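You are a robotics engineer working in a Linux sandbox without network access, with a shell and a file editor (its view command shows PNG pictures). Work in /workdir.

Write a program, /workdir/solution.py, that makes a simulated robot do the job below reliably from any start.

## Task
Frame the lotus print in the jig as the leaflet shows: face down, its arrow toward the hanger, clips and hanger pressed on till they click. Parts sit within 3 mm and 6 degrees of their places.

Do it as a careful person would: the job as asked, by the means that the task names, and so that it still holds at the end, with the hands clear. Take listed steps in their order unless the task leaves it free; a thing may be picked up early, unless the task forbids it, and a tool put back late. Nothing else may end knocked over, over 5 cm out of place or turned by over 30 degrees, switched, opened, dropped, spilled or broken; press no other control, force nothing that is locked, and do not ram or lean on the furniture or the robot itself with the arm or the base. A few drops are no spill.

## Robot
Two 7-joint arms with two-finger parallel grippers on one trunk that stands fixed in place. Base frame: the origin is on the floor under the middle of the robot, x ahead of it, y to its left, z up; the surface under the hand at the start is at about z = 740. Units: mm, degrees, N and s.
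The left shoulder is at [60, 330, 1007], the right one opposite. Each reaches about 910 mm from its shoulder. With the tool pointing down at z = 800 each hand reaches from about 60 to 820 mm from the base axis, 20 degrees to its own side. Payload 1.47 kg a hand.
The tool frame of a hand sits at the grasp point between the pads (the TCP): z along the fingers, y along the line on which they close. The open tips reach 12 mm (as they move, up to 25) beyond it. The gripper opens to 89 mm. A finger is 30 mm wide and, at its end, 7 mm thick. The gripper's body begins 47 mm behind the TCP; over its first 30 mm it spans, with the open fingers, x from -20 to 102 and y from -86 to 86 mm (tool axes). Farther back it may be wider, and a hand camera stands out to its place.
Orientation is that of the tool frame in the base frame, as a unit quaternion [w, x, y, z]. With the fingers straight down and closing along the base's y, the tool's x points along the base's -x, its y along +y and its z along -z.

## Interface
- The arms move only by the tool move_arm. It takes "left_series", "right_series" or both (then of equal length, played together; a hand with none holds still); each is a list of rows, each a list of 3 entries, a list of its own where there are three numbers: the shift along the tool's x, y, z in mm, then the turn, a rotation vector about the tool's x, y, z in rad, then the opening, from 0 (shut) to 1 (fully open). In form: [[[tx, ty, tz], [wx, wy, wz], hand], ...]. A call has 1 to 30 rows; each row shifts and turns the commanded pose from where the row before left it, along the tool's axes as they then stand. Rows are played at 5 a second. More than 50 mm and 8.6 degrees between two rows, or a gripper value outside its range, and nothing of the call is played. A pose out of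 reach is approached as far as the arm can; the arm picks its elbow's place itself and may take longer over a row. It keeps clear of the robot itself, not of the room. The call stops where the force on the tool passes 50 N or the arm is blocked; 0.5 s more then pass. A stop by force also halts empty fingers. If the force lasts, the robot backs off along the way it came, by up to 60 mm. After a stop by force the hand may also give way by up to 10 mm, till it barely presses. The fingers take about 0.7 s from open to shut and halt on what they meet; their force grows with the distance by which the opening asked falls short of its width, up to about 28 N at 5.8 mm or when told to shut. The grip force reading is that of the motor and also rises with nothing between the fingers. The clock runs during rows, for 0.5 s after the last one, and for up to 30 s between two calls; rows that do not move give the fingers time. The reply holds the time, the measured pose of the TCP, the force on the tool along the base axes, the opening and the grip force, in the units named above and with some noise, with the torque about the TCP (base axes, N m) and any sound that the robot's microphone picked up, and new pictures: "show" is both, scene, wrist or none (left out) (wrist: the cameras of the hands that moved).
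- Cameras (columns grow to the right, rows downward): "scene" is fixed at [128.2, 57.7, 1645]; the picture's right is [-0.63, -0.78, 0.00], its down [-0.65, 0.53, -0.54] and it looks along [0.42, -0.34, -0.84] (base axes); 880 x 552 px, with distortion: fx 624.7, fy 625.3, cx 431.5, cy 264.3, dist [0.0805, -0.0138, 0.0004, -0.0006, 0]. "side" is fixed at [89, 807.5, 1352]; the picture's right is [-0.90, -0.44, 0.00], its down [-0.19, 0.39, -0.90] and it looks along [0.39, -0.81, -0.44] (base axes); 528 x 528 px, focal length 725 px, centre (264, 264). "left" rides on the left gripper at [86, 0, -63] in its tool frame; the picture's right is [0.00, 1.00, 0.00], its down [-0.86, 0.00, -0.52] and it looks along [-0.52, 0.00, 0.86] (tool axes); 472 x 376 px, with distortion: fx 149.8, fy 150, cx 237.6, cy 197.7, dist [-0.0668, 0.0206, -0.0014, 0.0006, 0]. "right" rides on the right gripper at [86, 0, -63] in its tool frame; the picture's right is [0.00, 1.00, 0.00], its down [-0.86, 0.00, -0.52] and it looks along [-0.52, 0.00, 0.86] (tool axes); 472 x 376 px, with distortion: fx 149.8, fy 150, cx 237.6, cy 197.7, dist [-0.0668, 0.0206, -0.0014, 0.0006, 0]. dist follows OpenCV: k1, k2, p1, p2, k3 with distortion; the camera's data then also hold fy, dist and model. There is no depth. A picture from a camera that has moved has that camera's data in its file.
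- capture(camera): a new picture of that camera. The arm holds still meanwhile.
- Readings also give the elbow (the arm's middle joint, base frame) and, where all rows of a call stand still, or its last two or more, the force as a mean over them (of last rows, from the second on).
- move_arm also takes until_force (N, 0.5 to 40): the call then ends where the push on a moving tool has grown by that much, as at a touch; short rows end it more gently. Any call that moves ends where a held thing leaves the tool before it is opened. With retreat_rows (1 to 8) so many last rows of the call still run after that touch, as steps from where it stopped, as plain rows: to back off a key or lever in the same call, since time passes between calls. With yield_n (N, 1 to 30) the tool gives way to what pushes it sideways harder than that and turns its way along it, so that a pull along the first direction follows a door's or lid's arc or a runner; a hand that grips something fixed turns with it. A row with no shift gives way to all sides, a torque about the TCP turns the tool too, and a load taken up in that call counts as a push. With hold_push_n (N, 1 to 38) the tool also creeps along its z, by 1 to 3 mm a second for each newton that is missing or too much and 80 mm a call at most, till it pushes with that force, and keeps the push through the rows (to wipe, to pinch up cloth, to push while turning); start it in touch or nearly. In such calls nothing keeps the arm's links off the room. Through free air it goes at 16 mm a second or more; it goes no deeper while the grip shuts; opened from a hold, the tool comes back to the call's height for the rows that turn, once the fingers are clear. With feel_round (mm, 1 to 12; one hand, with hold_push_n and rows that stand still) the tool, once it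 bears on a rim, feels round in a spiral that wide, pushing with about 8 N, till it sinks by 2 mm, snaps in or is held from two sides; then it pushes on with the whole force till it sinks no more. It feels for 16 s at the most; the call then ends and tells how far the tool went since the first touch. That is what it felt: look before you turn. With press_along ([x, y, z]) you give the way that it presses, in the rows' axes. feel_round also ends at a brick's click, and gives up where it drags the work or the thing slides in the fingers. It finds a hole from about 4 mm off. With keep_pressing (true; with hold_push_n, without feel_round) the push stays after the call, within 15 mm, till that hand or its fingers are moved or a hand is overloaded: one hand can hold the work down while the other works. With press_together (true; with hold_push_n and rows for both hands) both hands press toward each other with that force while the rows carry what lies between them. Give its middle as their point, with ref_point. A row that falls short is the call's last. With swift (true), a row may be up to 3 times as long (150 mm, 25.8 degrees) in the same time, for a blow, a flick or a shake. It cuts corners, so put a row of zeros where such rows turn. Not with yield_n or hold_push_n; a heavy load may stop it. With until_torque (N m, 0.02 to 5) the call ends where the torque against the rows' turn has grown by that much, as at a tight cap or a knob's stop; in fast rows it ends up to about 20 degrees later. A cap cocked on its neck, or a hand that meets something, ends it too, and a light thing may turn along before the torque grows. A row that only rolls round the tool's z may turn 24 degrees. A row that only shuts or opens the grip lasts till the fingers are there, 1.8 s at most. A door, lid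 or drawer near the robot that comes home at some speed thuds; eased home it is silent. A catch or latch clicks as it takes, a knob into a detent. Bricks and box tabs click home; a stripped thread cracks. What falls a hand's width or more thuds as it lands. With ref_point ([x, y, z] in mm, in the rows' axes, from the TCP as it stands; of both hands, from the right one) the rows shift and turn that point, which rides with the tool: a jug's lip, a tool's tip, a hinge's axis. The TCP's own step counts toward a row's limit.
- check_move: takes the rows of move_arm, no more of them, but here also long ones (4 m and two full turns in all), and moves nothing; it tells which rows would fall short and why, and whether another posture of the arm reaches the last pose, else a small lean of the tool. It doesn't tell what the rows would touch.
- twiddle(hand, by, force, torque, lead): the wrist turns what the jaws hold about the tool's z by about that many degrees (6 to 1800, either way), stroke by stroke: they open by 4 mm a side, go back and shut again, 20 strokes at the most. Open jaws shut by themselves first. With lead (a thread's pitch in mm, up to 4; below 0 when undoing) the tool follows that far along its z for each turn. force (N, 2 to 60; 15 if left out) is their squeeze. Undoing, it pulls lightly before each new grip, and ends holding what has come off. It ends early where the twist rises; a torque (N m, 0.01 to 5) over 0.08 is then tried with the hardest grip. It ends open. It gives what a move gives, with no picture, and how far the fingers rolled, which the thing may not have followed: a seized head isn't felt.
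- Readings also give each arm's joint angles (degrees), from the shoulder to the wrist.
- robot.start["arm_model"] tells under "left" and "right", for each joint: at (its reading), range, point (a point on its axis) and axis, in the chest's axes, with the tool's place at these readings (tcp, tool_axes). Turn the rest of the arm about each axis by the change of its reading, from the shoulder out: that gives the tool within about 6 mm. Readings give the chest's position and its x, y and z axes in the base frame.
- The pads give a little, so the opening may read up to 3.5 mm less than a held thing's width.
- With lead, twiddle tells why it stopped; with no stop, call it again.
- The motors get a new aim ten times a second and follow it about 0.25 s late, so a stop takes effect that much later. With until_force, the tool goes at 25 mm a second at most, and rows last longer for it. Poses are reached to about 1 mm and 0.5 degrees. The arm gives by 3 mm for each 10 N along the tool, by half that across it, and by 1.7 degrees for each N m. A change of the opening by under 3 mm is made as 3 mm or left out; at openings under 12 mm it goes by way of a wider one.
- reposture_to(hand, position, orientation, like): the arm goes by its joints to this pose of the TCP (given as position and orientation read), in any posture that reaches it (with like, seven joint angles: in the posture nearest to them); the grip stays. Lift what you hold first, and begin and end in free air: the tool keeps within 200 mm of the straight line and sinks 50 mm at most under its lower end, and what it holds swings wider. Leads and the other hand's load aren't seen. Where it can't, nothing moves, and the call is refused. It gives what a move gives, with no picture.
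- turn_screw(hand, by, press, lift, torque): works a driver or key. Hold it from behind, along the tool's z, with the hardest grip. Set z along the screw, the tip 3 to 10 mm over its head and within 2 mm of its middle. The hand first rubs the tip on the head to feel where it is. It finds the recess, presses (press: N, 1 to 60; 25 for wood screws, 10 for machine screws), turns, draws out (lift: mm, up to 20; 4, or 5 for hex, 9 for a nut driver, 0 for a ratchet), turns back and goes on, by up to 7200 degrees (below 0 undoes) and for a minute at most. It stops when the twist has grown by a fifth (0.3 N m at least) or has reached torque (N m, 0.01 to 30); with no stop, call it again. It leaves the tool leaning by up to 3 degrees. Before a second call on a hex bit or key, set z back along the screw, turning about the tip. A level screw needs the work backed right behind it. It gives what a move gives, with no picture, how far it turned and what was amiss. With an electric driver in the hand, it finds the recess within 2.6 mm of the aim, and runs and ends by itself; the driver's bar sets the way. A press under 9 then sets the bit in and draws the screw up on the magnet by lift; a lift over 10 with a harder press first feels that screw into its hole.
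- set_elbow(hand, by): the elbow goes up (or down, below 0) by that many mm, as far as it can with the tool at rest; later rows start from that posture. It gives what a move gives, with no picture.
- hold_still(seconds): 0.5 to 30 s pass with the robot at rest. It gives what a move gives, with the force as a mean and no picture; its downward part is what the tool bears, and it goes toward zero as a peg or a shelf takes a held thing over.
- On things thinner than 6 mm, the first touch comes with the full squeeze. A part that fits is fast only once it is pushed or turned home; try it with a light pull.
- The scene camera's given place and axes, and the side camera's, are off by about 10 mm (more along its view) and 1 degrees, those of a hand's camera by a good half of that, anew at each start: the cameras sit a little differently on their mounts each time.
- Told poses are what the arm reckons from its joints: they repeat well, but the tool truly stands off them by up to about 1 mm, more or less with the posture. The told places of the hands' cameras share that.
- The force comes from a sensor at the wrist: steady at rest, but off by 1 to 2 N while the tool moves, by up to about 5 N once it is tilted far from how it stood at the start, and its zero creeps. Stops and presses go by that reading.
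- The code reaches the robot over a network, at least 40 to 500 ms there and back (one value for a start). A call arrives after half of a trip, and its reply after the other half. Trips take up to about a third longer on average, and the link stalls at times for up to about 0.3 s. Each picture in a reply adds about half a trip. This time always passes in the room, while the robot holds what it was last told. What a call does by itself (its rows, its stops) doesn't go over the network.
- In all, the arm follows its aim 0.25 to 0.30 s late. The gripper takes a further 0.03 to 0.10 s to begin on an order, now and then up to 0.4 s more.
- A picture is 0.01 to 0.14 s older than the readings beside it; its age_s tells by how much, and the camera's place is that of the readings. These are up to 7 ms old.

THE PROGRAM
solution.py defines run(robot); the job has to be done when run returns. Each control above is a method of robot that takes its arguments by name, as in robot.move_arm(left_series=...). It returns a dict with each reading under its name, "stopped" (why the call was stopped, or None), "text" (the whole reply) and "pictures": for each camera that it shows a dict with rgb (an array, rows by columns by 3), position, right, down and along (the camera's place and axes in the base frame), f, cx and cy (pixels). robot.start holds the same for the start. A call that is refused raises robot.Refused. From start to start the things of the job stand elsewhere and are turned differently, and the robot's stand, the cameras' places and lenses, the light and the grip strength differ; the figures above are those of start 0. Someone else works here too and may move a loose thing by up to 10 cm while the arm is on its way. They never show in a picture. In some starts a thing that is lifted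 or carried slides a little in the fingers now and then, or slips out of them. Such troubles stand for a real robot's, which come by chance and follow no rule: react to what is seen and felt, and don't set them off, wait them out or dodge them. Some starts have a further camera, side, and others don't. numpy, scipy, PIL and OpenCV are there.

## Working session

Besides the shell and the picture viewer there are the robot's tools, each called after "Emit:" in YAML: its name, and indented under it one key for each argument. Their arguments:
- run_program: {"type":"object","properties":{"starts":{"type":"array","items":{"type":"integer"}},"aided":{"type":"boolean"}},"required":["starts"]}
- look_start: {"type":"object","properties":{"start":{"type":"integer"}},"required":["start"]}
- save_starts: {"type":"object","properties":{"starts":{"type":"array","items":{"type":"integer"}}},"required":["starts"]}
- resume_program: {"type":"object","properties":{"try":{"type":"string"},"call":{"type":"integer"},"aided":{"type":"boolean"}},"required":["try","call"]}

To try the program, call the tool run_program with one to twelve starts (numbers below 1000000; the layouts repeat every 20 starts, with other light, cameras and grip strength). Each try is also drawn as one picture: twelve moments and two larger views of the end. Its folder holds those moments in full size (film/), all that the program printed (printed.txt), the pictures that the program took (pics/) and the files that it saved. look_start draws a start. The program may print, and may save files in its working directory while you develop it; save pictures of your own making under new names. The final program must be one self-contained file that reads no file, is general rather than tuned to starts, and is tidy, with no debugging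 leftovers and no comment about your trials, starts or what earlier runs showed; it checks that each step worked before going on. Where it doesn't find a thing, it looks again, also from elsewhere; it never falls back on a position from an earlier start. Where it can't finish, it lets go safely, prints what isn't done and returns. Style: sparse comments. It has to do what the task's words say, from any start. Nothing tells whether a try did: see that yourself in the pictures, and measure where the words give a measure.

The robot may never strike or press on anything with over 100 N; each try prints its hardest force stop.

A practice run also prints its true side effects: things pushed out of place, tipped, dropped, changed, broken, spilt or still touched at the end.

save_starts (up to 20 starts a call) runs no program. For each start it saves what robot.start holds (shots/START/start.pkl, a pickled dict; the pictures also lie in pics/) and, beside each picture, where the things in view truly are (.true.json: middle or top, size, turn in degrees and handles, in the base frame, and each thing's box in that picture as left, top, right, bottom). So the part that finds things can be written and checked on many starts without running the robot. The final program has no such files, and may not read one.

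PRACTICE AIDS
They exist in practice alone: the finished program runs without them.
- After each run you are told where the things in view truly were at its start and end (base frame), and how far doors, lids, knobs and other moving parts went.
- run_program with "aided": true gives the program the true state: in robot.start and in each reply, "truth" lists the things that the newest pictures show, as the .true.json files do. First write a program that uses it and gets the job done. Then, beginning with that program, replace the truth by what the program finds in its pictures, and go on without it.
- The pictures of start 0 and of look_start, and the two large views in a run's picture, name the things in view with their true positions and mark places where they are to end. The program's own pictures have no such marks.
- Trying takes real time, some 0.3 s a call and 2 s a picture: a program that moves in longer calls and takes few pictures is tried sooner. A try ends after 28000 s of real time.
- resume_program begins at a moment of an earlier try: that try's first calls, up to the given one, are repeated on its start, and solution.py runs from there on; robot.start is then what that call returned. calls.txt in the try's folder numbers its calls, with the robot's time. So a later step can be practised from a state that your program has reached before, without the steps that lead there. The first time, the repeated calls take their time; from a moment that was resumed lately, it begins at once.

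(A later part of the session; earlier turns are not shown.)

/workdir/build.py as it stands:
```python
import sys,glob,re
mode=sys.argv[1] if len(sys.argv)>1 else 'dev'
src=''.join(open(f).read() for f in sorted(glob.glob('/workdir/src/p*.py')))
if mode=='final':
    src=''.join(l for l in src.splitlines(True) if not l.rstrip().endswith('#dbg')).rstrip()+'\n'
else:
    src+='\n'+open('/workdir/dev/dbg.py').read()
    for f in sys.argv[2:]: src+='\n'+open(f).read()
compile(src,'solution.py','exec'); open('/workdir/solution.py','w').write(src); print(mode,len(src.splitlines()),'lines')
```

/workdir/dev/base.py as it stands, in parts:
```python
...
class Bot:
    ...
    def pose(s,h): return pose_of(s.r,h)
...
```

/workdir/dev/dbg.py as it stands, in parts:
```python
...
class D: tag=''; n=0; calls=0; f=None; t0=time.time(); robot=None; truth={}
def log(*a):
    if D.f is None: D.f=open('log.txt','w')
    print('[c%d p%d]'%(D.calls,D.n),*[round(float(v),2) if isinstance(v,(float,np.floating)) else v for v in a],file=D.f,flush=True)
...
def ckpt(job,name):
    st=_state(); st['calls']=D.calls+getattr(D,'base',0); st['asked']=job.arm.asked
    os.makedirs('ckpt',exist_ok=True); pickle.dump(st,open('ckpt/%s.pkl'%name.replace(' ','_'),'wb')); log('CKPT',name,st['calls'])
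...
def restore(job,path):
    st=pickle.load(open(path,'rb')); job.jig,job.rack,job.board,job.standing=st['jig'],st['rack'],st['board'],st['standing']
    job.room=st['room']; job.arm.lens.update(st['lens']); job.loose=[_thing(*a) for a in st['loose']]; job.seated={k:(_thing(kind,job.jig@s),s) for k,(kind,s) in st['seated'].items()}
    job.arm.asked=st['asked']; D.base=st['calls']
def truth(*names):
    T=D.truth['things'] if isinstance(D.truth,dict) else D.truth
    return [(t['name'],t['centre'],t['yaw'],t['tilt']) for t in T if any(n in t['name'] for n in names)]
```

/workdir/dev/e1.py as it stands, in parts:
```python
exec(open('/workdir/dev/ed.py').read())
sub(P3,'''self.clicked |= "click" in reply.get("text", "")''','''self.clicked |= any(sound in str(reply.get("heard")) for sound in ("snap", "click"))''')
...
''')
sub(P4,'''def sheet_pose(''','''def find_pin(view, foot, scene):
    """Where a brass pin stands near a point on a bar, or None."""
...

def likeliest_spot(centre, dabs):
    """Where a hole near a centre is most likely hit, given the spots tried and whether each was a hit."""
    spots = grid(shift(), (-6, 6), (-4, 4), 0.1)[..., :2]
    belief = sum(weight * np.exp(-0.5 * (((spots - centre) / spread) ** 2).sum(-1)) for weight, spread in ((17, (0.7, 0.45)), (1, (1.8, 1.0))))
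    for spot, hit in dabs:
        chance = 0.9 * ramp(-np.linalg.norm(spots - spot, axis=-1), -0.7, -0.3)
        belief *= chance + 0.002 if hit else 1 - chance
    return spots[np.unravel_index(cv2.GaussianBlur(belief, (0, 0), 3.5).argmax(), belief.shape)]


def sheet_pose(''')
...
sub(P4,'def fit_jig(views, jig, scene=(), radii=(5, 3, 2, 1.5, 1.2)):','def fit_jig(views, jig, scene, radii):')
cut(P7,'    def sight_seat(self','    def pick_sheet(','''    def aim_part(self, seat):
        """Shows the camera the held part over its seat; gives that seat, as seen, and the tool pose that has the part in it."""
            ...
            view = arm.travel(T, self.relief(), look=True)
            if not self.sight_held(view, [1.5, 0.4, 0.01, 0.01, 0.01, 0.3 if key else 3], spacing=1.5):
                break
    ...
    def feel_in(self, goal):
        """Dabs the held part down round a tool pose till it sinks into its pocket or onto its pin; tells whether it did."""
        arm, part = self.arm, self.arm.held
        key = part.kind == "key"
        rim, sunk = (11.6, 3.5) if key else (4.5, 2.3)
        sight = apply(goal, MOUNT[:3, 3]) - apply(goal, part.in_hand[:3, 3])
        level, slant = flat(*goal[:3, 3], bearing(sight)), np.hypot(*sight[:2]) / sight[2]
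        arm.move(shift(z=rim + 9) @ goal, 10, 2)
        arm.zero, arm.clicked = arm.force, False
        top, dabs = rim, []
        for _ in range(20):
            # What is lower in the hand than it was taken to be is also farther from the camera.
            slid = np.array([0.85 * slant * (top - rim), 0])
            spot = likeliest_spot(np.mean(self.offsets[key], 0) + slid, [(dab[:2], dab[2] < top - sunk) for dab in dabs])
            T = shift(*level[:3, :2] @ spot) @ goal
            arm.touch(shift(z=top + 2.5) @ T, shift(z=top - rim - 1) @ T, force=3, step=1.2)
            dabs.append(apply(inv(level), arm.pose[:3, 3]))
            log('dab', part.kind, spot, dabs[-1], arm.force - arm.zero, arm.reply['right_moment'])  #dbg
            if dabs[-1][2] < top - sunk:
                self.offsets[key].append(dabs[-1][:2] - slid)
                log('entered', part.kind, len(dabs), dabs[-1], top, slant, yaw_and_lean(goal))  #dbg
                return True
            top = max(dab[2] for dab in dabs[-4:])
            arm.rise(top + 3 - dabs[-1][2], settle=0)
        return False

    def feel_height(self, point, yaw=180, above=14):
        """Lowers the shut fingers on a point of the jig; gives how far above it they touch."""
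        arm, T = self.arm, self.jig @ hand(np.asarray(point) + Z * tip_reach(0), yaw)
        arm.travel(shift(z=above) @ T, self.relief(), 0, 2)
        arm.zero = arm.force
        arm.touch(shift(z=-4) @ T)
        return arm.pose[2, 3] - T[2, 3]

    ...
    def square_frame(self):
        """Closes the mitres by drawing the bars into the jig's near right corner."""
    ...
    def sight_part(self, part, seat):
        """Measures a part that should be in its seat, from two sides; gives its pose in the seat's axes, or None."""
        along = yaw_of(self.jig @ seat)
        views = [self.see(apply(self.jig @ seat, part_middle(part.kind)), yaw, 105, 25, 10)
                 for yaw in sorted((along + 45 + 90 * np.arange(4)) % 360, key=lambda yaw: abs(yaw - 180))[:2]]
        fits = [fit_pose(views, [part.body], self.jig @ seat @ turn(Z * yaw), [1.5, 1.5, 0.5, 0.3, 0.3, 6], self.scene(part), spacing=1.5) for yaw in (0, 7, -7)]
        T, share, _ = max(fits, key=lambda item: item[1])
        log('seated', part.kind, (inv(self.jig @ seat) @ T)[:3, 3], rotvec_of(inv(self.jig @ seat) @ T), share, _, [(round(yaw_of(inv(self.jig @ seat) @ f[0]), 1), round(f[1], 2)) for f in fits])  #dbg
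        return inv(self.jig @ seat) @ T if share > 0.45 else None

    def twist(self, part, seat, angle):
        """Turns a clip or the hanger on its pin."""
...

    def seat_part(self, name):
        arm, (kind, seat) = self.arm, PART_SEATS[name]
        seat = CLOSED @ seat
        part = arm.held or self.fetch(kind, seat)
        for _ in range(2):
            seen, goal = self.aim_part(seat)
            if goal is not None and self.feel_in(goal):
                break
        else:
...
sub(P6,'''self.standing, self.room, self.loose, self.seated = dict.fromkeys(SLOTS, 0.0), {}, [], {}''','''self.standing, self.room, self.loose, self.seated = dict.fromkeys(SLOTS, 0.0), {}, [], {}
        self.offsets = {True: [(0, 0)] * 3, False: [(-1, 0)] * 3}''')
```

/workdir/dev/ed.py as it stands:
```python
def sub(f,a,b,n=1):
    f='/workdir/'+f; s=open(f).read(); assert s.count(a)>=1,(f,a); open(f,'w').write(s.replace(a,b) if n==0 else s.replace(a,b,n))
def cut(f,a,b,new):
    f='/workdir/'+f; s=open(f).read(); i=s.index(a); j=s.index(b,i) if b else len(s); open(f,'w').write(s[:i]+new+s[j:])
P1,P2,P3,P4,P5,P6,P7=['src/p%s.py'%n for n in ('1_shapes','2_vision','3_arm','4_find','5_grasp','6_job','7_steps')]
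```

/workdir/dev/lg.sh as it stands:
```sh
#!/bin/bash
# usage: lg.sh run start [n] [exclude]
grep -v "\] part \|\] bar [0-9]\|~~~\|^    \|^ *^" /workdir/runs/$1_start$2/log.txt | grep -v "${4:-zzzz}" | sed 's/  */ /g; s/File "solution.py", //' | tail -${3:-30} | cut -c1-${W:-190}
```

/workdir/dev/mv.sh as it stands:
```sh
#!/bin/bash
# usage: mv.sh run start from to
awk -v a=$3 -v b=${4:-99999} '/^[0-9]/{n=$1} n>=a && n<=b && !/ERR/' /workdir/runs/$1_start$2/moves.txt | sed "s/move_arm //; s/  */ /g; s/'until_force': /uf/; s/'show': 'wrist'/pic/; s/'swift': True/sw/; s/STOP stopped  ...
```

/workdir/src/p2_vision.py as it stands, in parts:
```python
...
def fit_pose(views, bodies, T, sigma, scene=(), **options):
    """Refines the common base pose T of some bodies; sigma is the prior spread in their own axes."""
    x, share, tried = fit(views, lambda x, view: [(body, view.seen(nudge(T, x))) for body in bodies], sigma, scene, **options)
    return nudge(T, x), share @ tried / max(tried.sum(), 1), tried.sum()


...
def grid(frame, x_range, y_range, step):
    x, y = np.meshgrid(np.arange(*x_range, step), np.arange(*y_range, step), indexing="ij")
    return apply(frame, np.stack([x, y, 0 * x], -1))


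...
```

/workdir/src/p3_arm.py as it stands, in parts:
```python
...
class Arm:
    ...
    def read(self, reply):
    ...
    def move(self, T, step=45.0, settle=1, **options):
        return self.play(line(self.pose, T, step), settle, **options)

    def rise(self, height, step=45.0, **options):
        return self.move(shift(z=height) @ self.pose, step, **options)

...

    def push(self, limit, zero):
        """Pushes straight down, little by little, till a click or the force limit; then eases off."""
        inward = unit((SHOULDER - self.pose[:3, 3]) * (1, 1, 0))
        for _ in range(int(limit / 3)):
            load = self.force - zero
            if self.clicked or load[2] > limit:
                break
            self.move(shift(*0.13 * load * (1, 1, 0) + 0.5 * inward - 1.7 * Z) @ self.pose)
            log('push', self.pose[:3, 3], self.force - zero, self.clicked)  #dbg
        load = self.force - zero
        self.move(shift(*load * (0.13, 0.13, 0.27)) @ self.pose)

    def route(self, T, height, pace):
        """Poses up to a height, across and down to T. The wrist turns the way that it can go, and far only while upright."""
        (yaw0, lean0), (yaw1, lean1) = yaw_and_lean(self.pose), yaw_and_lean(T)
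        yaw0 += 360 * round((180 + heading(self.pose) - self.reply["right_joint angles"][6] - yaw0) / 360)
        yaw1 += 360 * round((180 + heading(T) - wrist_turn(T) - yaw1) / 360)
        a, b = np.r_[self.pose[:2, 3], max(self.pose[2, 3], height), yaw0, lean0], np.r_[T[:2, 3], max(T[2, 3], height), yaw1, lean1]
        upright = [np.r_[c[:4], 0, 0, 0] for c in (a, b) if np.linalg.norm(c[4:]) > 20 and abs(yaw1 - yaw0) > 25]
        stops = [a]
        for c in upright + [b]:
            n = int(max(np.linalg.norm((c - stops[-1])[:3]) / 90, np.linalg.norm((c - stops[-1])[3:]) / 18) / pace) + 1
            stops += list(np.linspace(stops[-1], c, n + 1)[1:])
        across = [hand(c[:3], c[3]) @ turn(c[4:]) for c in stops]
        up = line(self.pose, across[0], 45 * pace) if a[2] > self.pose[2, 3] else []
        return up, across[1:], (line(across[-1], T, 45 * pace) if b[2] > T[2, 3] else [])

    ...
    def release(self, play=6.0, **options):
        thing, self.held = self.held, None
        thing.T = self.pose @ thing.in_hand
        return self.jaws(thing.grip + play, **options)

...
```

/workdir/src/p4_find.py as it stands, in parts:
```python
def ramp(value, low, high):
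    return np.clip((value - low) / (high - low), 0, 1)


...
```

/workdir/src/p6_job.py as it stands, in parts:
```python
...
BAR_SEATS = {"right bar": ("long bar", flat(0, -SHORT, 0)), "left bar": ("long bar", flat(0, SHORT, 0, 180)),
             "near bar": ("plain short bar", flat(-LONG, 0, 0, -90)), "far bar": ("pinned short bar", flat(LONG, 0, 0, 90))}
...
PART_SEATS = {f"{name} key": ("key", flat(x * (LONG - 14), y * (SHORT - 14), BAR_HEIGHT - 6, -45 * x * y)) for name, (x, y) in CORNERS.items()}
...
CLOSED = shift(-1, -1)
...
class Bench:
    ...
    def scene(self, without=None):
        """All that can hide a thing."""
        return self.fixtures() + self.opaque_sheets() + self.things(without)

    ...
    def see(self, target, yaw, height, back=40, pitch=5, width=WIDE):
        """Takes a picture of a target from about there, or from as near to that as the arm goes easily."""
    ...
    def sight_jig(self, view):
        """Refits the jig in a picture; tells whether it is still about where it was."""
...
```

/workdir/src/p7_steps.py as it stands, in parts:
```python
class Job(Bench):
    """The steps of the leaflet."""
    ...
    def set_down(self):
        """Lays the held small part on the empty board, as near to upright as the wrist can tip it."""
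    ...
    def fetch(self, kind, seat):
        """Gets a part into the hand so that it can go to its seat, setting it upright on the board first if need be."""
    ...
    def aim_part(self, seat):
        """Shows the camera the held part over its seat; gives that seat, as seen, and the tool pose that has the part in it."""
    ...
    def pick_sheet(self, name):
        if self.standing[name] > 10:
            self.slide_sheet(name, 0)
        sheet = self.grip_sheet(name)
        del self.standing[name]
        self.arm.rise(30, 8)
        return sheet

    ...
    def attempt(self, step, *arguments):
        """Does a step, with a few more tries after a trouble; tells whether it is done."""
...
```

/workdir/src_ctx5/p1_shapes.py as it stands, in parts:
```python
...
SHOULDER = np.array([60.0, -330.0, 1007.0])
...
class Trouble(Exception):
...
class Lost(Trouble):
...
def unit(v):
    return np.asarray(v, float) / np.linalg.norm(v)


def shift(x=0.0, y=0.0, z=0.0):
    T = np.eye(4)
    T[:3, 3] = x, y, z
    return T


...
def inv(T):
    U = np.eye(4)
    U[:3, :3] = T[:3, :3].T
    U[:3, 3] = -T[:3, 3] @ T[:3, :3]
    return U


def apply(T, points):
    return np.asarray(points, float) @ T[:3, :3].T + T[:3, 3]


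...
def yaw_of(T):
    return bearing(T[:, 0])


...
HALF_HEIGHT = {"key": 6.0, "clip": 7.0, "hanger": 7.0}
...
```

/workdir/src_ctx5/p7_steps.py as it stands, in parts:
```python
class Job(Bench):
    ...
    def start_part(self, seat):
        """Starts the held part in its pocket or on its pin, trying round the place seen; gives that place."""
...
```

```bash
cd /workdir && W=200 dev/mv.sh 015 24 120 150 | cut -c1-170; grep -A1 "^12[3579] " runs/015_start24/moves.txt | grep ERR
```

```text
120 13 {pic 'swift': False} t 766.1 [550.4 -114.0 829.4] w 14.0 27.7 F [-0.9 -1.0 0.8] M [0.11 -0.15 -0.04] J [ 5 28 18 103 1 57 -130] E [ 241 -298 1241] {'stops so far':
121 4 {} t 767.6 [551.3 -112.2 815.9] w 14.0 28.0 F [-1.0 -1.2 1.0] M [0.13 -0.18 -0.05] J [ 5 30 18 103 1 56 -130] E [ 247 -297 1236] {'stops so far': '1 the hardest at 
122 14 {uf3} t 770.1 [552.4 -112.4 807.5] w 14.0 27.8 F [-0.9 -1.1 1.2] M [0.12 -0.17 -0.05] J [ 5 31 17 103 0 55 -130] E [ 251 -296 1233] STOP row 10 touch
123 1 {} t 770.9 [552.4 -112.5 810.4] w 14.0 27.8 F [-1.3 -1.3 1.1] M [0.16 -0.21 -0.06] J [ 5 31 18 103 0 55 -130] E [ 250 -297 1234] {'stops so far': '1 the hardest at 
124 9 {uf3} t 772.7 [552.5 -113.5 807.7] w 14.0 27.7 F [-1.1 -1.0 1.5] M [0.1 -0.18 -0.05] J [ 5 31 17 103 0 55 -130] E [ 251 -297 1233] STOP row 6 touch
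125 1 {} t 773.5 [552.5 -113.6 810.4] w 14.0 28.2 F [-1.2 -0.9 0.8] M [0.1 -0.21 -0.05] J [ 5 31 18 103 0 55 -130] E [ 250 -297 1234] {'stops so far': '1 the hardest at 5
126 10 {uf3} t 775.4 [552.2 -112.7 807.3] w 14.0 28.0 F [-1.2 -0.9 1.3] M [0.1 -0.18 -0.05] J [ 5 31 18 103 1 55 -130] E [ 251 -297 1233] STOP row 7 touch
127 1 {} t 776.2 [552.0 -112.5 810.7] w 14.0 28.4 F [-1.1 -1.0 0.9] M [0.12 -0.19 -0.05] J [ 5 30 18 103 1 55 -130] E [ 249 -298 1234] {'stops so far': '1 the hardest at 
128 9 {uf3} t 778.1 [550.7 -112.4 807.3] w 14.0 27.7 F [-1.2 -1.2 0.9] M [0.12 -0.18 -0.04] J [ 5 31 18 104 1 54 -130] E [ 250 -297 1234] STOP row 7 touch
129 1 {} t 779.0 [550.7 -112.4 810.3] w 14.0 28.2 F [-1.1 -0.8 1.0] M [0.09 -0.19 -0.04] J [ 5 30 18 104 1 55 -130] E [ 249 -298 1235] {'stops so far': '1 the hardest at 
130 9 {uf3} t 780.7 [551.7 -112.2 807.5] w 14.0 27.6 F [-0.9 -1.0 1.3] M [0.13 -0.17 -0.05] J [ 5 31 18 103 0 56 -130] E [ 252 -296 1232] STOP row 6 touch
131 1 {} t 781.5 [551.7 -112.3 810.6] w 14.0 28.1 F [-0.9 -0.9 0.9] M [0.1 -0.16 -0.04] J [ 5 31 18 103 0 56 -130] E [ 251 -296 1233] {'stops so far': '1 the hardest at 5
132 10 {uf3} t 783.6 [553.2 -112.7 807.4] w 14.0 27.9 F [-0.9 -0.8 1.4] M [0.1 -0.19 -0.04] J [ 5 31 18 103 0 55 -130] E [ 252 -297 1232] STOP row 8 touch
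133 1 {} t 784.4 [552.9 -113.1 810.6] w 14.0 28.1 F [-0.8 -0.9 0.9] M [0.1 -0.15 -0.04] J [ 5 31 18 103 0 55 -130] E [ 250 -297 1233] {'stops so far': '1 the hardest at 5
134 10 {uf3} t 786.5 [552.1 -112.4 807.5] w 14.0 28.3 F [-1.1 -0.9 1.3] M [0.09 -0.18 -0.04] J [ 5 31 18 103 0 55 -130] E [ 252 -297 1232] STOP row 7 touch
135 1 {} t 787.3 [552.1 -112.6 810.3] w 14.0 28.1 F [-0.9 -1.0 0.9] M [0.1 -0.17 -0.04] J [ 5 31 18 103 0 55 -130] E [ 250 -298 1234] {'stops so far': '1 the hardest at 5
136 10 {uf3} t 789.2 [552.7 -114.0 807.5] w 14.0 27.8 F [-1.0 -0.8 1.1] M [0.09 -0.19 -0.04] J [ 5 31 18 103 0 55 -130] E [ 251 -298 1233] STOP row 7 touch
137 1 {} t 790.0 [552.5 -114.1 810.7] w 14.0 28.1 F [-1.3 -1.1 0.9] M [0.13 -0.22 -0.05] J [ 5 31 18 103 0 55 -130] E [ 250 -298 1234] {'stops so far': '1 the hardest at 
138 10 {uf3} t 791.9 [551.8 -112.8 807.6] w 14.0 27.5 F [-1.0 -0.8 1.2] M [0.1 -0.19 -0.04] J [ 5 31 18 103 0 55 -130] E [ 251 -298 1233] STOP row 6 touch
139 1 {} t 792.6 [551.8 -112.6 810.7] w 14.0 27.8 F [-0.8 -0.8 0.9] M [0.08 -0.15 -0.04] J [ 5 30 18 103 0 55 -130] E [ 250 -298 1234] {'stops so far': '1 the hardest at 
140 10 {uf3} t 794.5 [553.5 -113.2 807.6] w 14.0 28.1 F [-0.9 -1.1 0.8] M [0.13 -0.16 -0.05] J [ 5 31 18 103 0 55 -130] E [ 252 -298 1232] STOP row 6 touch
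141 1 {} t 795.3 [553.5 -113.3 810.5] w 14.0 27.7 F [-0.9 -1.1 0.9] M [0.13 -0.17 -0.05] J [ 5 31 18 103 0 55 -130] E [ 251 -298 1233] {'stops so far': '1 the hardest at 
142 9 {uf3} t 797.1 [552.8 -112.7 807.6] w 14.0 28.0 F [-1.1 -1.3 1.4] M [0.14 -0.18 -0.05] J [ 5 31 18 103 0 55 -130] E [ 252 -298 1232] STOP row 6 touch
143 1 {} t 797.9 [552.6 -113.0 810.5] w 14.0 27.9 F [-1.1 -1.0 0.9] M [0.12 -0.18 -0.05] J [ 5 31 18 103 0 55 -130] E [ 251 -298 1233] {'stops so far': '1 the hardest at 
144 9 {uf3} t 799.7 [551.1 -112.8 807.0] w 14.0 28.0 F [-1.1 -1.1 1.1] M [0.12 -0.18 -0.05] J [ 5 31 18 104 0 55 -130] E [ 251 -298 1233] STOP row 6 touch
145 1 {} t 800.5 [551.0 -113.0 810.5] w 14.0 28.3 F [-0.7 -1.2 0.8] M [0.14 -0.14 -0.05] J [ 5 30 18 103 0 55 -130] E [ 250 -298 1234] {'stops so far': '1 the hardest at 
146 10 {uf3} t 802.5 [551.9 -111.3 807.5] w 14.0 27.8 F [-0.9 -1.1 1.1] M [0.12 -0.17 -0.05] J [ 5 31 18 104 0 54 -130] E [ 251 -297 1233] STOP row 7 touch
147 1 {} t 803.3 [551.7 -111.1 810.2] w 14.0 27.9 F [-1.0 -1.1 0.6] M [0.14 -0.17 -0.05] J [ 5 30 18 103 0 55 -130] E [ 249 -298 1234] {'stops so far': '1 the hardest at 
148 10 {uf3} t 805.3 [551.9 -113.9 807.6] w 14.0 27.9 F [-0.7 -1.2 1.2] M [0.14 -0.16 -0.05] J [ 4 31 18 103 0 55 -130] E [ 251 -299 1233] STOP row 7 touch
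149 1 {} t 806.1 [551.4 -113.7 810.7] w 14.0 28.7 F [-1.0 -0.9 1.1] M [0.09 -0.17 -0.04] J [ 4 30 18 103 0 55 -130] E [ 250 -299 1234] {'stops so far': '1 the hardest at 
150 10 {uf3} t 807.9 [553.3 -112.0 807.5] w 14.0 28.0 F [-1.1 -1.0 1.4] M [0.1 -0.17 -0.05] J [ 5 31 18 103 0 55 -130] E [ 253 -298 1232] STOP row 6 touch
   ERR 123 0 [ 0.  -0.1 -0.1] [0. 0. 0.]
   ERR 125 0 [ 0.  -0.1 -0.3] [0. 0. 0.]
   ERR 127 0 [-0.2  0.2  0. ] [-0.11  0.03 -0.01]
   ERR 129 0 [ 0.  -0.  -0.4] [-0.11  0.03 -0.01]
```

```bash
cd /workdir && cat > dev/e2.py <<'EOF'
exec(open('/workdir/dev/ed.py').read())
cut(P4,'def likeliest_spot(','def sheet_pose(','''def likeliest_spot(centre, dabs, bottom):
    """Where a hole near a centre is most likely hit, given earlier dabs (x, y, height); under bottom they were hits."""
    spots = grid(shift(), (-6, 6), (-4, 4), 0.1)[..., :2]
    belief = sum(weight * np.exp(-0.5 * (((spots - centre) / spread) ** 2).sum(-1)) for weight, spread in ((17, (0.6, 0.5)), (1, (1.8, 1.1))))
    for x, y, z in dabs:
        off = np.linalg.norm(spots - (x, y), axis=-1)
        hit, near = 0.9 * ramp(-off, -0.7, -0.3), ramp(-off, -1.1, -0.7)
        dipped = ramp(np.percentile(np.array(dabs)[:, 2], 70) - z, 0.2, 0.45)
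        belief *= hit + 0.002 if z < bottom else (1 - hit) * (dipped * (0.25 + near) + (1 - dipped) * (1 - 0.5 * near))
    return spots[np.unravel_index(cv2.GaussianBlur(belief, (0, 0), 3.5).argmax(), belief.shape)]


''')
sub(P7,'''likeliest_spot(np.mean(self.offsets[key], 0) + slid, [(dab[:2], dab[2] < top - sunk) for dab in dabs])''','''likeliest_spot(np.mean(self.offsets[key], 0) + slid, dabs, top - sunk)''')
sub(P7,'force=3, step=1.2)','force=4.5, step=1.2)')
sub(P7,'[1.5, 0.4, 0.01, 0.01, 0.01, 0.3 if key else 3]','[1.5, 0.4, 0.01, 0.01, 0.01, 0.3]')
sub(P6,'{True: [(0, 0)] * 3, False: [(-1, 0)] * 3}','{True: [(0, 0)] * 2, False: [(-0.5, 0)] * 2}')
sub(P7,'''        arm.zero, arm.clicked = arm.force, False
        top, dabs''','''        arm.zero = arm.force  #dbg
        top, dabs''')
cut(P3,'    def push(self','    def route(','''    def push(self, limit):
        """Pushes straight down, little by little, till a click or the force limit; then eases off."""
        inward = unit((SHOULDER - self.pose[:3, 3]) * (1, 1, 0))
        for i in range(int(limit / 2)):
            load = self.force - self.zero
            if self.clicked or load[2] > limit:
                break
            self.move(shift(*0.13 * load * (1, 1, 0) + (2 if i else 3.5) * (0.3 * inward - Z)) @ self.pose)
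            log('push', self.pose[:3, 3], self.force - self.zero, self.clicked)  #dbg
        self.move(shift(*(self.force - self.zero) * (0.13, 0.13, 0.4)) @ self.pose)

''')
cut(P7,'    def seat_part(self','    def pick_sheet(','''    def start_part(self, kind, seat):
        """Gets a part into its pocket or onto its pin and lets it go; gives the part and its seat as seen."""
        arm = self.arm
        part = arm.held or self.fetch(kind, seat)
        for _ in range(2):
            seen, goal = self.aim_part(seat)
            if goal is not None and self.feel_in(goal):
                arm.release(7)
                arm.rise(25, 10, settle=0)
                part.T = self.jig @ seen
                return part, seen
        self.set_down()
        if kind == "key":
            self.square_frame()
        raise Trouble(f"the {kind} does not find its place")

    def align(self, part, seat):
        """Turns a clip or the hanger on its pin till it points the right way; once pressed on, it turns no more."""
        for limit in 2, 2.5, 3, 4:
            T = self.sight_part(part, seat)
            if T is None or np.linalg.norm(T[:3, 3] - Z) > 3:
                raise Lost(part, "is not on its pin")
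            if abs(yaw_of(T)) < limit:
                return
            self.twist(part, seat, -yaw_of(T))
        raise Lost(part, "does not turn on its pin")

    def seat_part(self, name):
        arm, (kind, seat) = self.arm, PART_SEATS[name]
        arm.clicked = False
        part, seen = self.start_part(kind, CLOSED @ seat)
        if kind != "key" and not arm.clicked:
            self.align(part, seen)
        height = self.feel_height(apply(seen, (0, 0, HALF_HEIGHT[kind])), above=14)
        log('height', name, height)  #dbg
        if height < 3.5 if kind != "key" else height > 1:
            before = arm.pose[2, 3]
            arm.push(12 if kind == "key" else 32)
            height += arm.pose[2, 3] - before
        arm.rise(25, 12, settle=0)
        if not (abs(height) < 2.2 if kind == "key" else arm.clicked):
            raise Lost(part, "has not gone home")
        self.loose.remove(part)
        self.seated[name] = part, seen

''')
sub(P7,'for yaw in (0, 7, -7)]','for yaw in (0, 8, -8, 18, -18)]')
EOF
python3 dev/e2.py && cat > dev/r6.py <<'EOF'
def run(robot):
    job=Job(robot); arm=job.arm
    restore(job,'/workdir/runs/012_start30/ckpt/near_right_key.pkl')
    try:
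        view=job.see(job.jig[:3,3],180,230,20,5); job.sight_jig(view)
        for name,(bar,_) in job.seated.items(): log('before',name,(inv(job.jig)@fit_pose([view],[bar.body],bar.T,[2,2,0.1,0.1,0.1,1],job.scene(bar))[0]-BAR_SEATS[name][1])[:2,3])
        log('TRUTH',truth('bar','jig'))
        job.square_frame()
        log('TRUTH',truth('bar','jig'))
        for n in [n for n in PART_SEATS if 'key' in n]:
            ckpt(job,n)
            if not job.attempt(job.seat_part,n): break
        log('TRUTH',truth('key','jig'))
    except Exception as e:
        log(traceback.format_exc()); print(repr(e))
    log('real',time.time()-D.t0)
EOF
python3 build.py dev dev/r6.py
```

```text
dev 1955 lines
```

Emit:
resume_program:
  try: "012_start30"
  call: 157
  aided: true

```text
start 30: the program ran to its end; ended at 993 s after 259 calls; force stops 0; side effects: none; picture: runs/016_start30/film.png
truly, at the start (base frame, mm): green framing jig middle [508.0, -190.0, 750.0], turned -90.0 degrees; long frame bar middle [494.0, 183.0, 756.0], turned -6.0 degrees; pinned short frame bar middle [487.0, 117.0, 756.0], turned -6.0 degrees; long frame bar middle [480.0, 51.0, 756.0], turned -6.0 degrees; plain short frame bar middle [472.0, -14.0, 754.0], turned -6.0 degrees; clear pane middle [568.0, -497.0, 812.0], turned 90.0 degrees; cream window mount middle [568.0, -377.0, 811.0], turned 90.0 degrees; lotus print middle [568.0, -557.0, 811.0], turned 90.0 degrees; brown backing board middle [568.0, -435.0, 811.0], turned 175.0 degrees; red dovetail key middle [338.0, -366.0, 746.0], turned -13.0 degrees; red dovetail key middle [406.0, -416.0, 754.0], turned 6.0 degrees; red dovetail key middle [373.0, -459.0, 754.0], turned 0.0 degrees; red dovetail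 key middle [378.0, -380.0, 754.0], turned 121.0 degrees; black frame clip middle [477.0, -318.0, 746.0], turned -24.0 degrees; black frame clip middle [552.0, -328.0, 746.0], turned -9.0 degrees; black frame clip middle [378.0, -522.0, 755.0], turned 72.0 degrees
truly, at the end (base frame, mm): green framing jig middle [508.0, -190.0, 750.0], turned -90.0 degrees; long frame bar middle [509.0, -114.0, 762.0], turned -180.0 degrees; pinned short frame bar middle [610.0, -191.0, 762.0], turned 90.0 degrees; long frame bar middle [509.0, -267.0, 762.0], turned 0.0 degrees; plain short frame bar middle [407.0, -191.0, 760.0], turned -90.0 degrees; clear pane middle [574.0, -497.0, 811.0], turned 173.0 degrees; cream window mount middle [577.0, -378.0, 811.0], turned -129.0 degrees; lotus print middle [574.0, -560.0, 811.0], turned 89.0 degrees; brown backing board middle [575.0, -437.0, 811.0], turned 169.0 degrees; red dovetail key middle [407.0, 40.0, 752.0], turned -49.0 degrees; red dovetail key middle [613.0, -270.0, 762.0], turned 45.0 degrees; red dovetail key middle [404.0, -112.0, 762.0], turned 45.0 degrees; red dovetail key middle [405.0, -270.0, 762.0], turned 135.0 degrees; black frame clip middle [477.0, -318.0, 746.0], turned -24.0 degrees; black frame clip middle [552.0, -328.0, 746.0], turned -9.0 degrees; black frame clip middle [384.0, -522.0, 755.0], turned 71.0 degrees
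near right key the key was missed by the fingers
far right key the key has not gone home
far right key the key was missed by the fingers
far right key the key does not find its place
far right key the key does not find its place
far right key the key does not find its place
```

```bash
cd /workdir; W=260 dev/lg.sh 016 30 400 "last look\|rack\|jig \[\| line \|Traceback" | cut -c1-230 | head -150
```

```text
[c1 p1] before right bar [ 1.2 -0.79]
[c1 p1] before left bar [ 2.24 -0.1 ]
[c1 p1] before near bar [ 1.81 -1.18]
[c1 p1] before far bar [0.44 0.53]
[c1 p1] TRUTH [('green framing jig', [508.0, -190.0, 750.0], -90.0, 0), ('long frame bar', [509.0, -113.0, 762.0], -180.0, 0), ('pinned short frame bar', [610.0, -190.0, 762.0], 90.0, 0), ('long frame bar', [508.0, -267.0, 762.0],
[c4 p1] dragged ((-3.5, -3.5),) [0.6 1.6 3.2]
[c8 p1] dragged ((-3.5, -3.5),) [1. 1.8 2.9]
[c12 p1] dragged ((-2, -2),) [0.7 1.7 2.7]
[c16 p1] dragged ((1, -3.5), (-4.5, -1.5)) [1.6 1. 3.2]
[c20 p1] dragged ((-3.5, 1), (-1.5, -4.5)) [0.8 2. 3.2]
[c22 p2] squared right bar [ 1.64 -0.89]
[c22 p2] squared left bar [-0.56 -0.03]
[c22 p2] squared near bar [ 2.08 -1.31]
[c22 p2] squared far bar [ 0.44 -1.92]
[c22 p2] TRUTH [('green framing jig', [508.0, -190.0, 750.0], -90.0, 0), ('long frame bar', [509.0, -113.0, 762.0], -180.0, 0), ('pinned short frame bar', [610.0, -190.0, 762.0], 90.0, 0), ('long frame bar', [508.0, -267.0, 762.0]
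[c22 p2] CKPT near right key 179
[c24 p4] pinch key (339.0 -367.2 748.0 y-15.2 t0.0) (18, 26, True) -105.0 [ 0. -0. 0.] [ 0. 0. 26.6]
[c27 p5] take key 18 0.0 [ 0.04 -0.54 2.13] [-1.3 0.4 3.4]
<run_path>.Lost: the key was missed by the fingers

[c35 p10] pinch key (384.0 -381.7 756.4 y119.2 t0.0) (18, 26, True) -151.0 [ 0. 0. -0.] [-0. -0. 25.1]
[c38 p11] take key 18 17.9 [ 0.01 -0.86 0.18] [0. 0.5 0.6]
[c40 p12] in hand key [-0.18 -0.09 0. -0. -0. 0.06] [0.69] [29.]
[c40 p12] pocket 0.8 30.0
[c40 p12] seat key 0 26 [ 4.19 -1.47 0. ] -0.09
[c42 p12] dab key [-0. 0.] [ 0.59 -0.34 12.29] [-0.1 0.1 0.6] [-0.04, -0.02, 0.0]
[c44 p12] dab key [0.5 0.5] [0.36 1. 5.49] [-0.3 -0.2 0.5] [-0.03, -0.03, 0.01]
[c44 p12] entered key 2 [0.36 1. 5.49] 12.29 0.97 (np.float64(-135.71818912037082), array([ 0.03, 0.02, -0. ]))
[c48 p12] height near right key -0.59
[c49 p12] CKPT near left key 206
[c52 p14] pinch key (378.0 -460.3 756.1 y-1.4 t0.0) (18, 26, True) -91.0 [ 0. -0. 0.] [ 0. 0. 25.1]
[c55 p15] take key 18 17.9 [-0.61 -0.63 0.63] [-0.1 0.3 0.1]
[c57 p16] in hand key [ 0.98 0.12 0. 0. 0. -0.08] [0.9] [29.]
[c57 p16] pocket 0.73 26.0
[c57 p16] seat key 0 26 [-1.55 -2.27 0. ] 0.03
[c59 p16] dab key [-0.1 0.3] [-0.3 0.43 13.14] [0.1 0.1 0.5] [-0.03, 0.03, -0.01]
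[c61 p16] dab key [1.2 0.3] [1.54 0.45 4.64] [-0.4 -0.3 0.7] [-0.04, -0.01, 0.01]
[c61 p16] entered key 2 [1.54 0.45 4.64] 13.14 0.96 (np.float64(-45.730653453896345), array([-0.02, 0.03, -0. ]))
[c65 p16] height near left key -0.58
[c66 p16] CKPT far right key 223
[c69 p18] pinch key (411.4 -417.7 756.7 y7.0 t0.0) (18, 26, True) -83.0 [ 0. -0. -0.] [-0. -0. 25.1]
[c73 p19] take key 18 17.9 [ 0.87 -0.5 0.97] [-0.1 0.2 0.7]
[c75 p20] in hand key [ 1.28 0.13 0. -0. 0. 0.06] [0.58] [33.]
[c75 p20] pocket 1.0 26.0
[c75 p20] seat key 0 26 [ 1.71 -2.39 0. ] 0.15
[c77 p20] dab key [-0. 0.4] [-1.56 0.24 13.23] [ 0.1 -0.3 0.6] [0.0, 0.01, -0.01]
[c79 p20] dab key [1.3 0.4] [1.9 0.47 4.03] [0. 0. 0.7] [-0.01, 0.05, 0.01]
[c79 p20] entered key 2 [1.9 0.47 4.03] 13.23 0.94 (np.float64(-45.47224736007533), array([-0.02, 0.03, -0. ]))
[c83 p20] height far right key -2.27
<run_path>.Lost: the key has not gone home

[c91 p25] pinch key (342.6 -368.7 748.5 y168.8 t0.0) (18, 26, True) 79.0 [-0. 0. 0.] [-0. -0. 26.6]
[c94 p26] take key 18 0.0 [0.74 0.73 3.78] [-2.5 2.1 11.3]
<run_path>.Lost: the key was missed by the fingers

[c101 p31] pinch key (344.6 -373.3 747.9 y24.9 t0.0) (12, 20, True) -155.0 [0. 0. 0.] [ 0. -0. 26.52]
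[c104 p32] take key 12 12.0 [-0.26 -1.04 -0.08] [ 0. -0.2 0.6]
[c106 p33] in hand key [ 0.22 -0.14 -0. -0. -0. 0.04] [0.76] [29.]
[c106 p33] pocket 1.0 2.0
[c108 p35] in hand key [-0.38 0.02 0. -0. 0. 0.01] [0.75] [28.]
[c108 p35] pocket 1.0 1.0
[c110 p37] in hand key [-0.16 -0.06 0. -0. 0. 0.02] [0.75] [28.]
[c110 p37] pocket 1.0 3.0
[c112 p39] in hand key [ 0.15 0.32 -0. -0. -0. 0.04] [0.69] [26.]
[c112 p39] pocket 0.86 7.0
[c115 p40] set down key 0.0 0.0 1.02 [0.5 0. 0.7]
[c121 p40] dragged ((-3.5, -3.5),) [0.9 2. 3.5]
[c125 p40] dragged ((-3.5, -3.5),) [0.8 1.8 2.5]
[c129 p40] dragged ((-2, -2),) [0.8 1.6 3.3]
[c133 p40] dragged ((1, -3.5), (-4.5, -1.5)) [1.8 0.9 2.3]
[c137 p40] dragged ((-3.5, 1), (-1.5, -4.5)) [0.6 1.5 2.9]
[c139 p41] squared right bar [ 1.79 -0.99]
[c139 p41] squared left bar [-0.92 -0.43]
[c139 p41] squared near bar [ 0.25 -1.09]
[c139 p41] squared far bar [-0.14 0.23]
<run_path>.Trouble: the key does not find its place

[c142 p43] pinch key (407.9 38.2 753.8 y38.8 t0.0) (18, 26, True) -51.0 [ 0. -0. -0.] [ 0. -0. 25.1]
[c145 p44] take key 18 17.9 [-0.9 0.42 0.34] [ 0.5 -0.1 0.3]
[c147 p45] in hand key [-0.65 0.23 0. -0. -0. 0.01] [0.69] [29.]
[c147 p45] pocket 1.0 6.0
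[c149 p47] in hand key [ 0.08 -0.03 0. 0. -0. -0.06] [0.9] [29.]
[c149 p47] pocket 1.0 2.0
[c151 p49] in hand key [-0.06 0.13 0. -0. -0. 0. ] [0.86] [29.]
[c151 p49] pocket 0.65 17.0
[c151 p49] seat key 0 26 [ 1.91 -2.71 0. ] -0.04
[c153 p49] dab key [0.1 0.4] [ 0.8 -0.82 12.25] [-0.2 -0.1 0.8] [-0.05, 0.04, -0.01]
[c155 p49] dab key [0.7 0.5] [ 0.79 0.45 12.35] [ 0.3 -0.2 1.1] [-0.01, 0.03, -0.01]
[c157 p49] dab key [-0. 0.4] [-0.27 -0.34 12.05] [ 0.1 -0.2 0.9] [-0.04, 0.02, -0.02]
[c159 p49] dab key [1.6 0.4] [ 1.5 -0.25 11.95] [ 0.3 -0.1 0.9] [-0.02, 0.03, -0.01]
[c161 p49] dab key [1.6 0.6] [ 1. 0.1 12.25] [ 0.4 -0.3 1. ] [0.0, 0.03, 0.0]
[c163 p49] dab key [0.1 0.9] [-0.13 0.79 12.05] [0.2 0. 1. ] [-0.02, 0.0, -0.01]
[c165 p49] dab key [1.5 0.9] [ 0.3 0.23 12.15] [ 0.2 -0.2 0.9] [0.0, 0.03, -0.01]
[c167 p49] dab key [1.6 0.9] [ 1.43 -0.32 12.15] [0.4 0. 0.8] [-0.03, 0.04, -0.01]
[c169 p49] dab key [1.4 1.1] [ 1.43 0.1 12.05] [ 0.4 -0.2 0.6] [0.01, 0.04, -0.02]
[c171 p49] dab key [1. 1.3] [ 0.64 0.87 12.05] [ 0.1 -0.1 1.2] [-0.02, 0.02, -0.01]
[c173 p49] dab key [1.7 1.1] [ 1.43 -0.04 12.35] [0.5 0. 0.8] [-0.04, 0.04, -0.01]
[c175 p49] dab key [1.7 1.1] [ 2.06 0.6 12.25] [ 0.2 -0.1 0.8] [-0.03, 0.03, -0.01]
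[c177 p49] dab key [1.3 1.4] [ 0.57 1.37 12.05] [0.1 0.1 1.1] [-0.05, 0.0, -0.01]
[c179 p49] dab key [1.6 1.4] [ 1.64 0.31 12.15] [ 0.3 -0.2 0.7] [-0.02, 0.05, -0.01]
[c181 p49] dab key [1.6 1.5] [ 1.5 0.6 12.05] [ 0.4 -0.2 0.5] [-0.02, 0.05, -0.02]
[c183 p49] dab key [-1.1 0.5] [-1.97 0.07 12.05] [0.4 0. 0.6] [-0.04, 0.03, -0.02]
[c185 p49] dab key [-0.9 0.6] [-0.7 0.37 12.05] [ 0.7 -0.1 1.1] [-0.02, 0.08, -0.01]
[c187 p49] dab key [-0.9 1.5] [-1.55 1.49 12.25] [0.5 0.1 0.9] [-0.05, 0.04, -0.01]
[c189 p49] dab key [1.7 1.7] [ 1.56 0.95 12.35] [ 0.2 -0.1 1. ] [-0.02, 0.03, -0.01]
[c191 p49] dab key [ 2.9 -0.2] [ 2.21 -0.95 12.25] [ 0.2 -0.2 0.5] [-0.02, 0.02, -0.01]
[c194 p49] set down key 0.0 0.0 0.02 [0.7 0.3 0.9]
[c200 p49] dragged ((-3.5, -3.5),) [1.2 1.4 3.3]
[c204 p49] dragged ((-3.5, -3.5),) [0.9 1.4 2.7]
[c208 p49] dragged ((-2, -2),) [1.3 1.7 3.1]
[c212 p49] dragged ((1, -3.5), (-4.5, -1.5)) [1.6 1.1 3.1]
[c216 p49] dragged ((-3.5, 1), (-1.5, -4.5)) [1. 1.5 3.1]
[c218 p50] squared right bar [ 2. -1.13]
[c218 p50] squared left bar [-0.58 -0.33]
[c218 p50] squared near bar [ 0.31 -1.19]
[c218 p50] squared far bar [0.29 0.23]
<run_path>.Trouble: the key does not find its place

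[c221 p52] pinch key (408.6 39.8 753.5 y129.8 t0.0) (18, 26, True) -140.0 [ 0. -0. 0.] [ 0. -0. 25.1]
[c224 p53] take key 18 17.9 [-0.4 0.62 -0.37] [1. 0.4 0.1]
[c226 p54] in hand key [-1.3 0.05 0. 0. -0. -0. ] [1.] [31.]
[c226 p54] pocket 1.0 1.0
[c228 p56] in hand key [-0.09 0.01 0. -0. -0. 0.01] [1.] [31.]
[c228 p56] pocket 1.0 2.0
[c230 p58] in hand key [-0. -0. 0. -0. -0. 0.01] [1.] [31.]
[c230 p58] pocket 1.0 3.0
[c232 p60] in hand key [ 0.07 0.04 0. -0. -0. 0.01] [1.] [31.]
[c232 p60] pocket 1.0 2.0
[c235 p61] set down key 0.0 0.0 -0.47 [1. 0.4 0.2]
[c241 p61] dragged ((-3.5, -3.5),) [1.3 1.6 3.4]
[c245 p61] dragged ((-3.5, -3.5),) [0.7 1.3 3.4]
[c249 p61] dragged ((-2, -2),) [0.8 1.8 2.7]
[c253 p61] dragged ((1, -3.5), (-4.5, -1.5)) [1.2 1.4 3.2]
[c257 p61] dragged ((-3.5, 1), (-1.5, -4.5)) [0.8 1.7 3.1]
[c259 p62] squared right bar [ 1.84 -0.98]
[c259 p62] squared left bar [-1.06 -0.38]
[c259 p62] squared near bar [ 0.2 -0.85]
[c259 p62] squared far bar [0.21 0.25]
<run_path>.Trouble: the key does not find its place

[c259 p62] TRUTH [('green framing jig', [508.0, -190.0, 750.0], -90.0, 0), ('red dovetail key', [407.0, 40.0, 752.0], -49.0, 0), ('red dovetail key', [613.0, -270.0, 762.0], 45.0, 0), ('red dovetail key', [404.0, -112.0, 762.0], 4
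[c259 p62] real 1544.41
```

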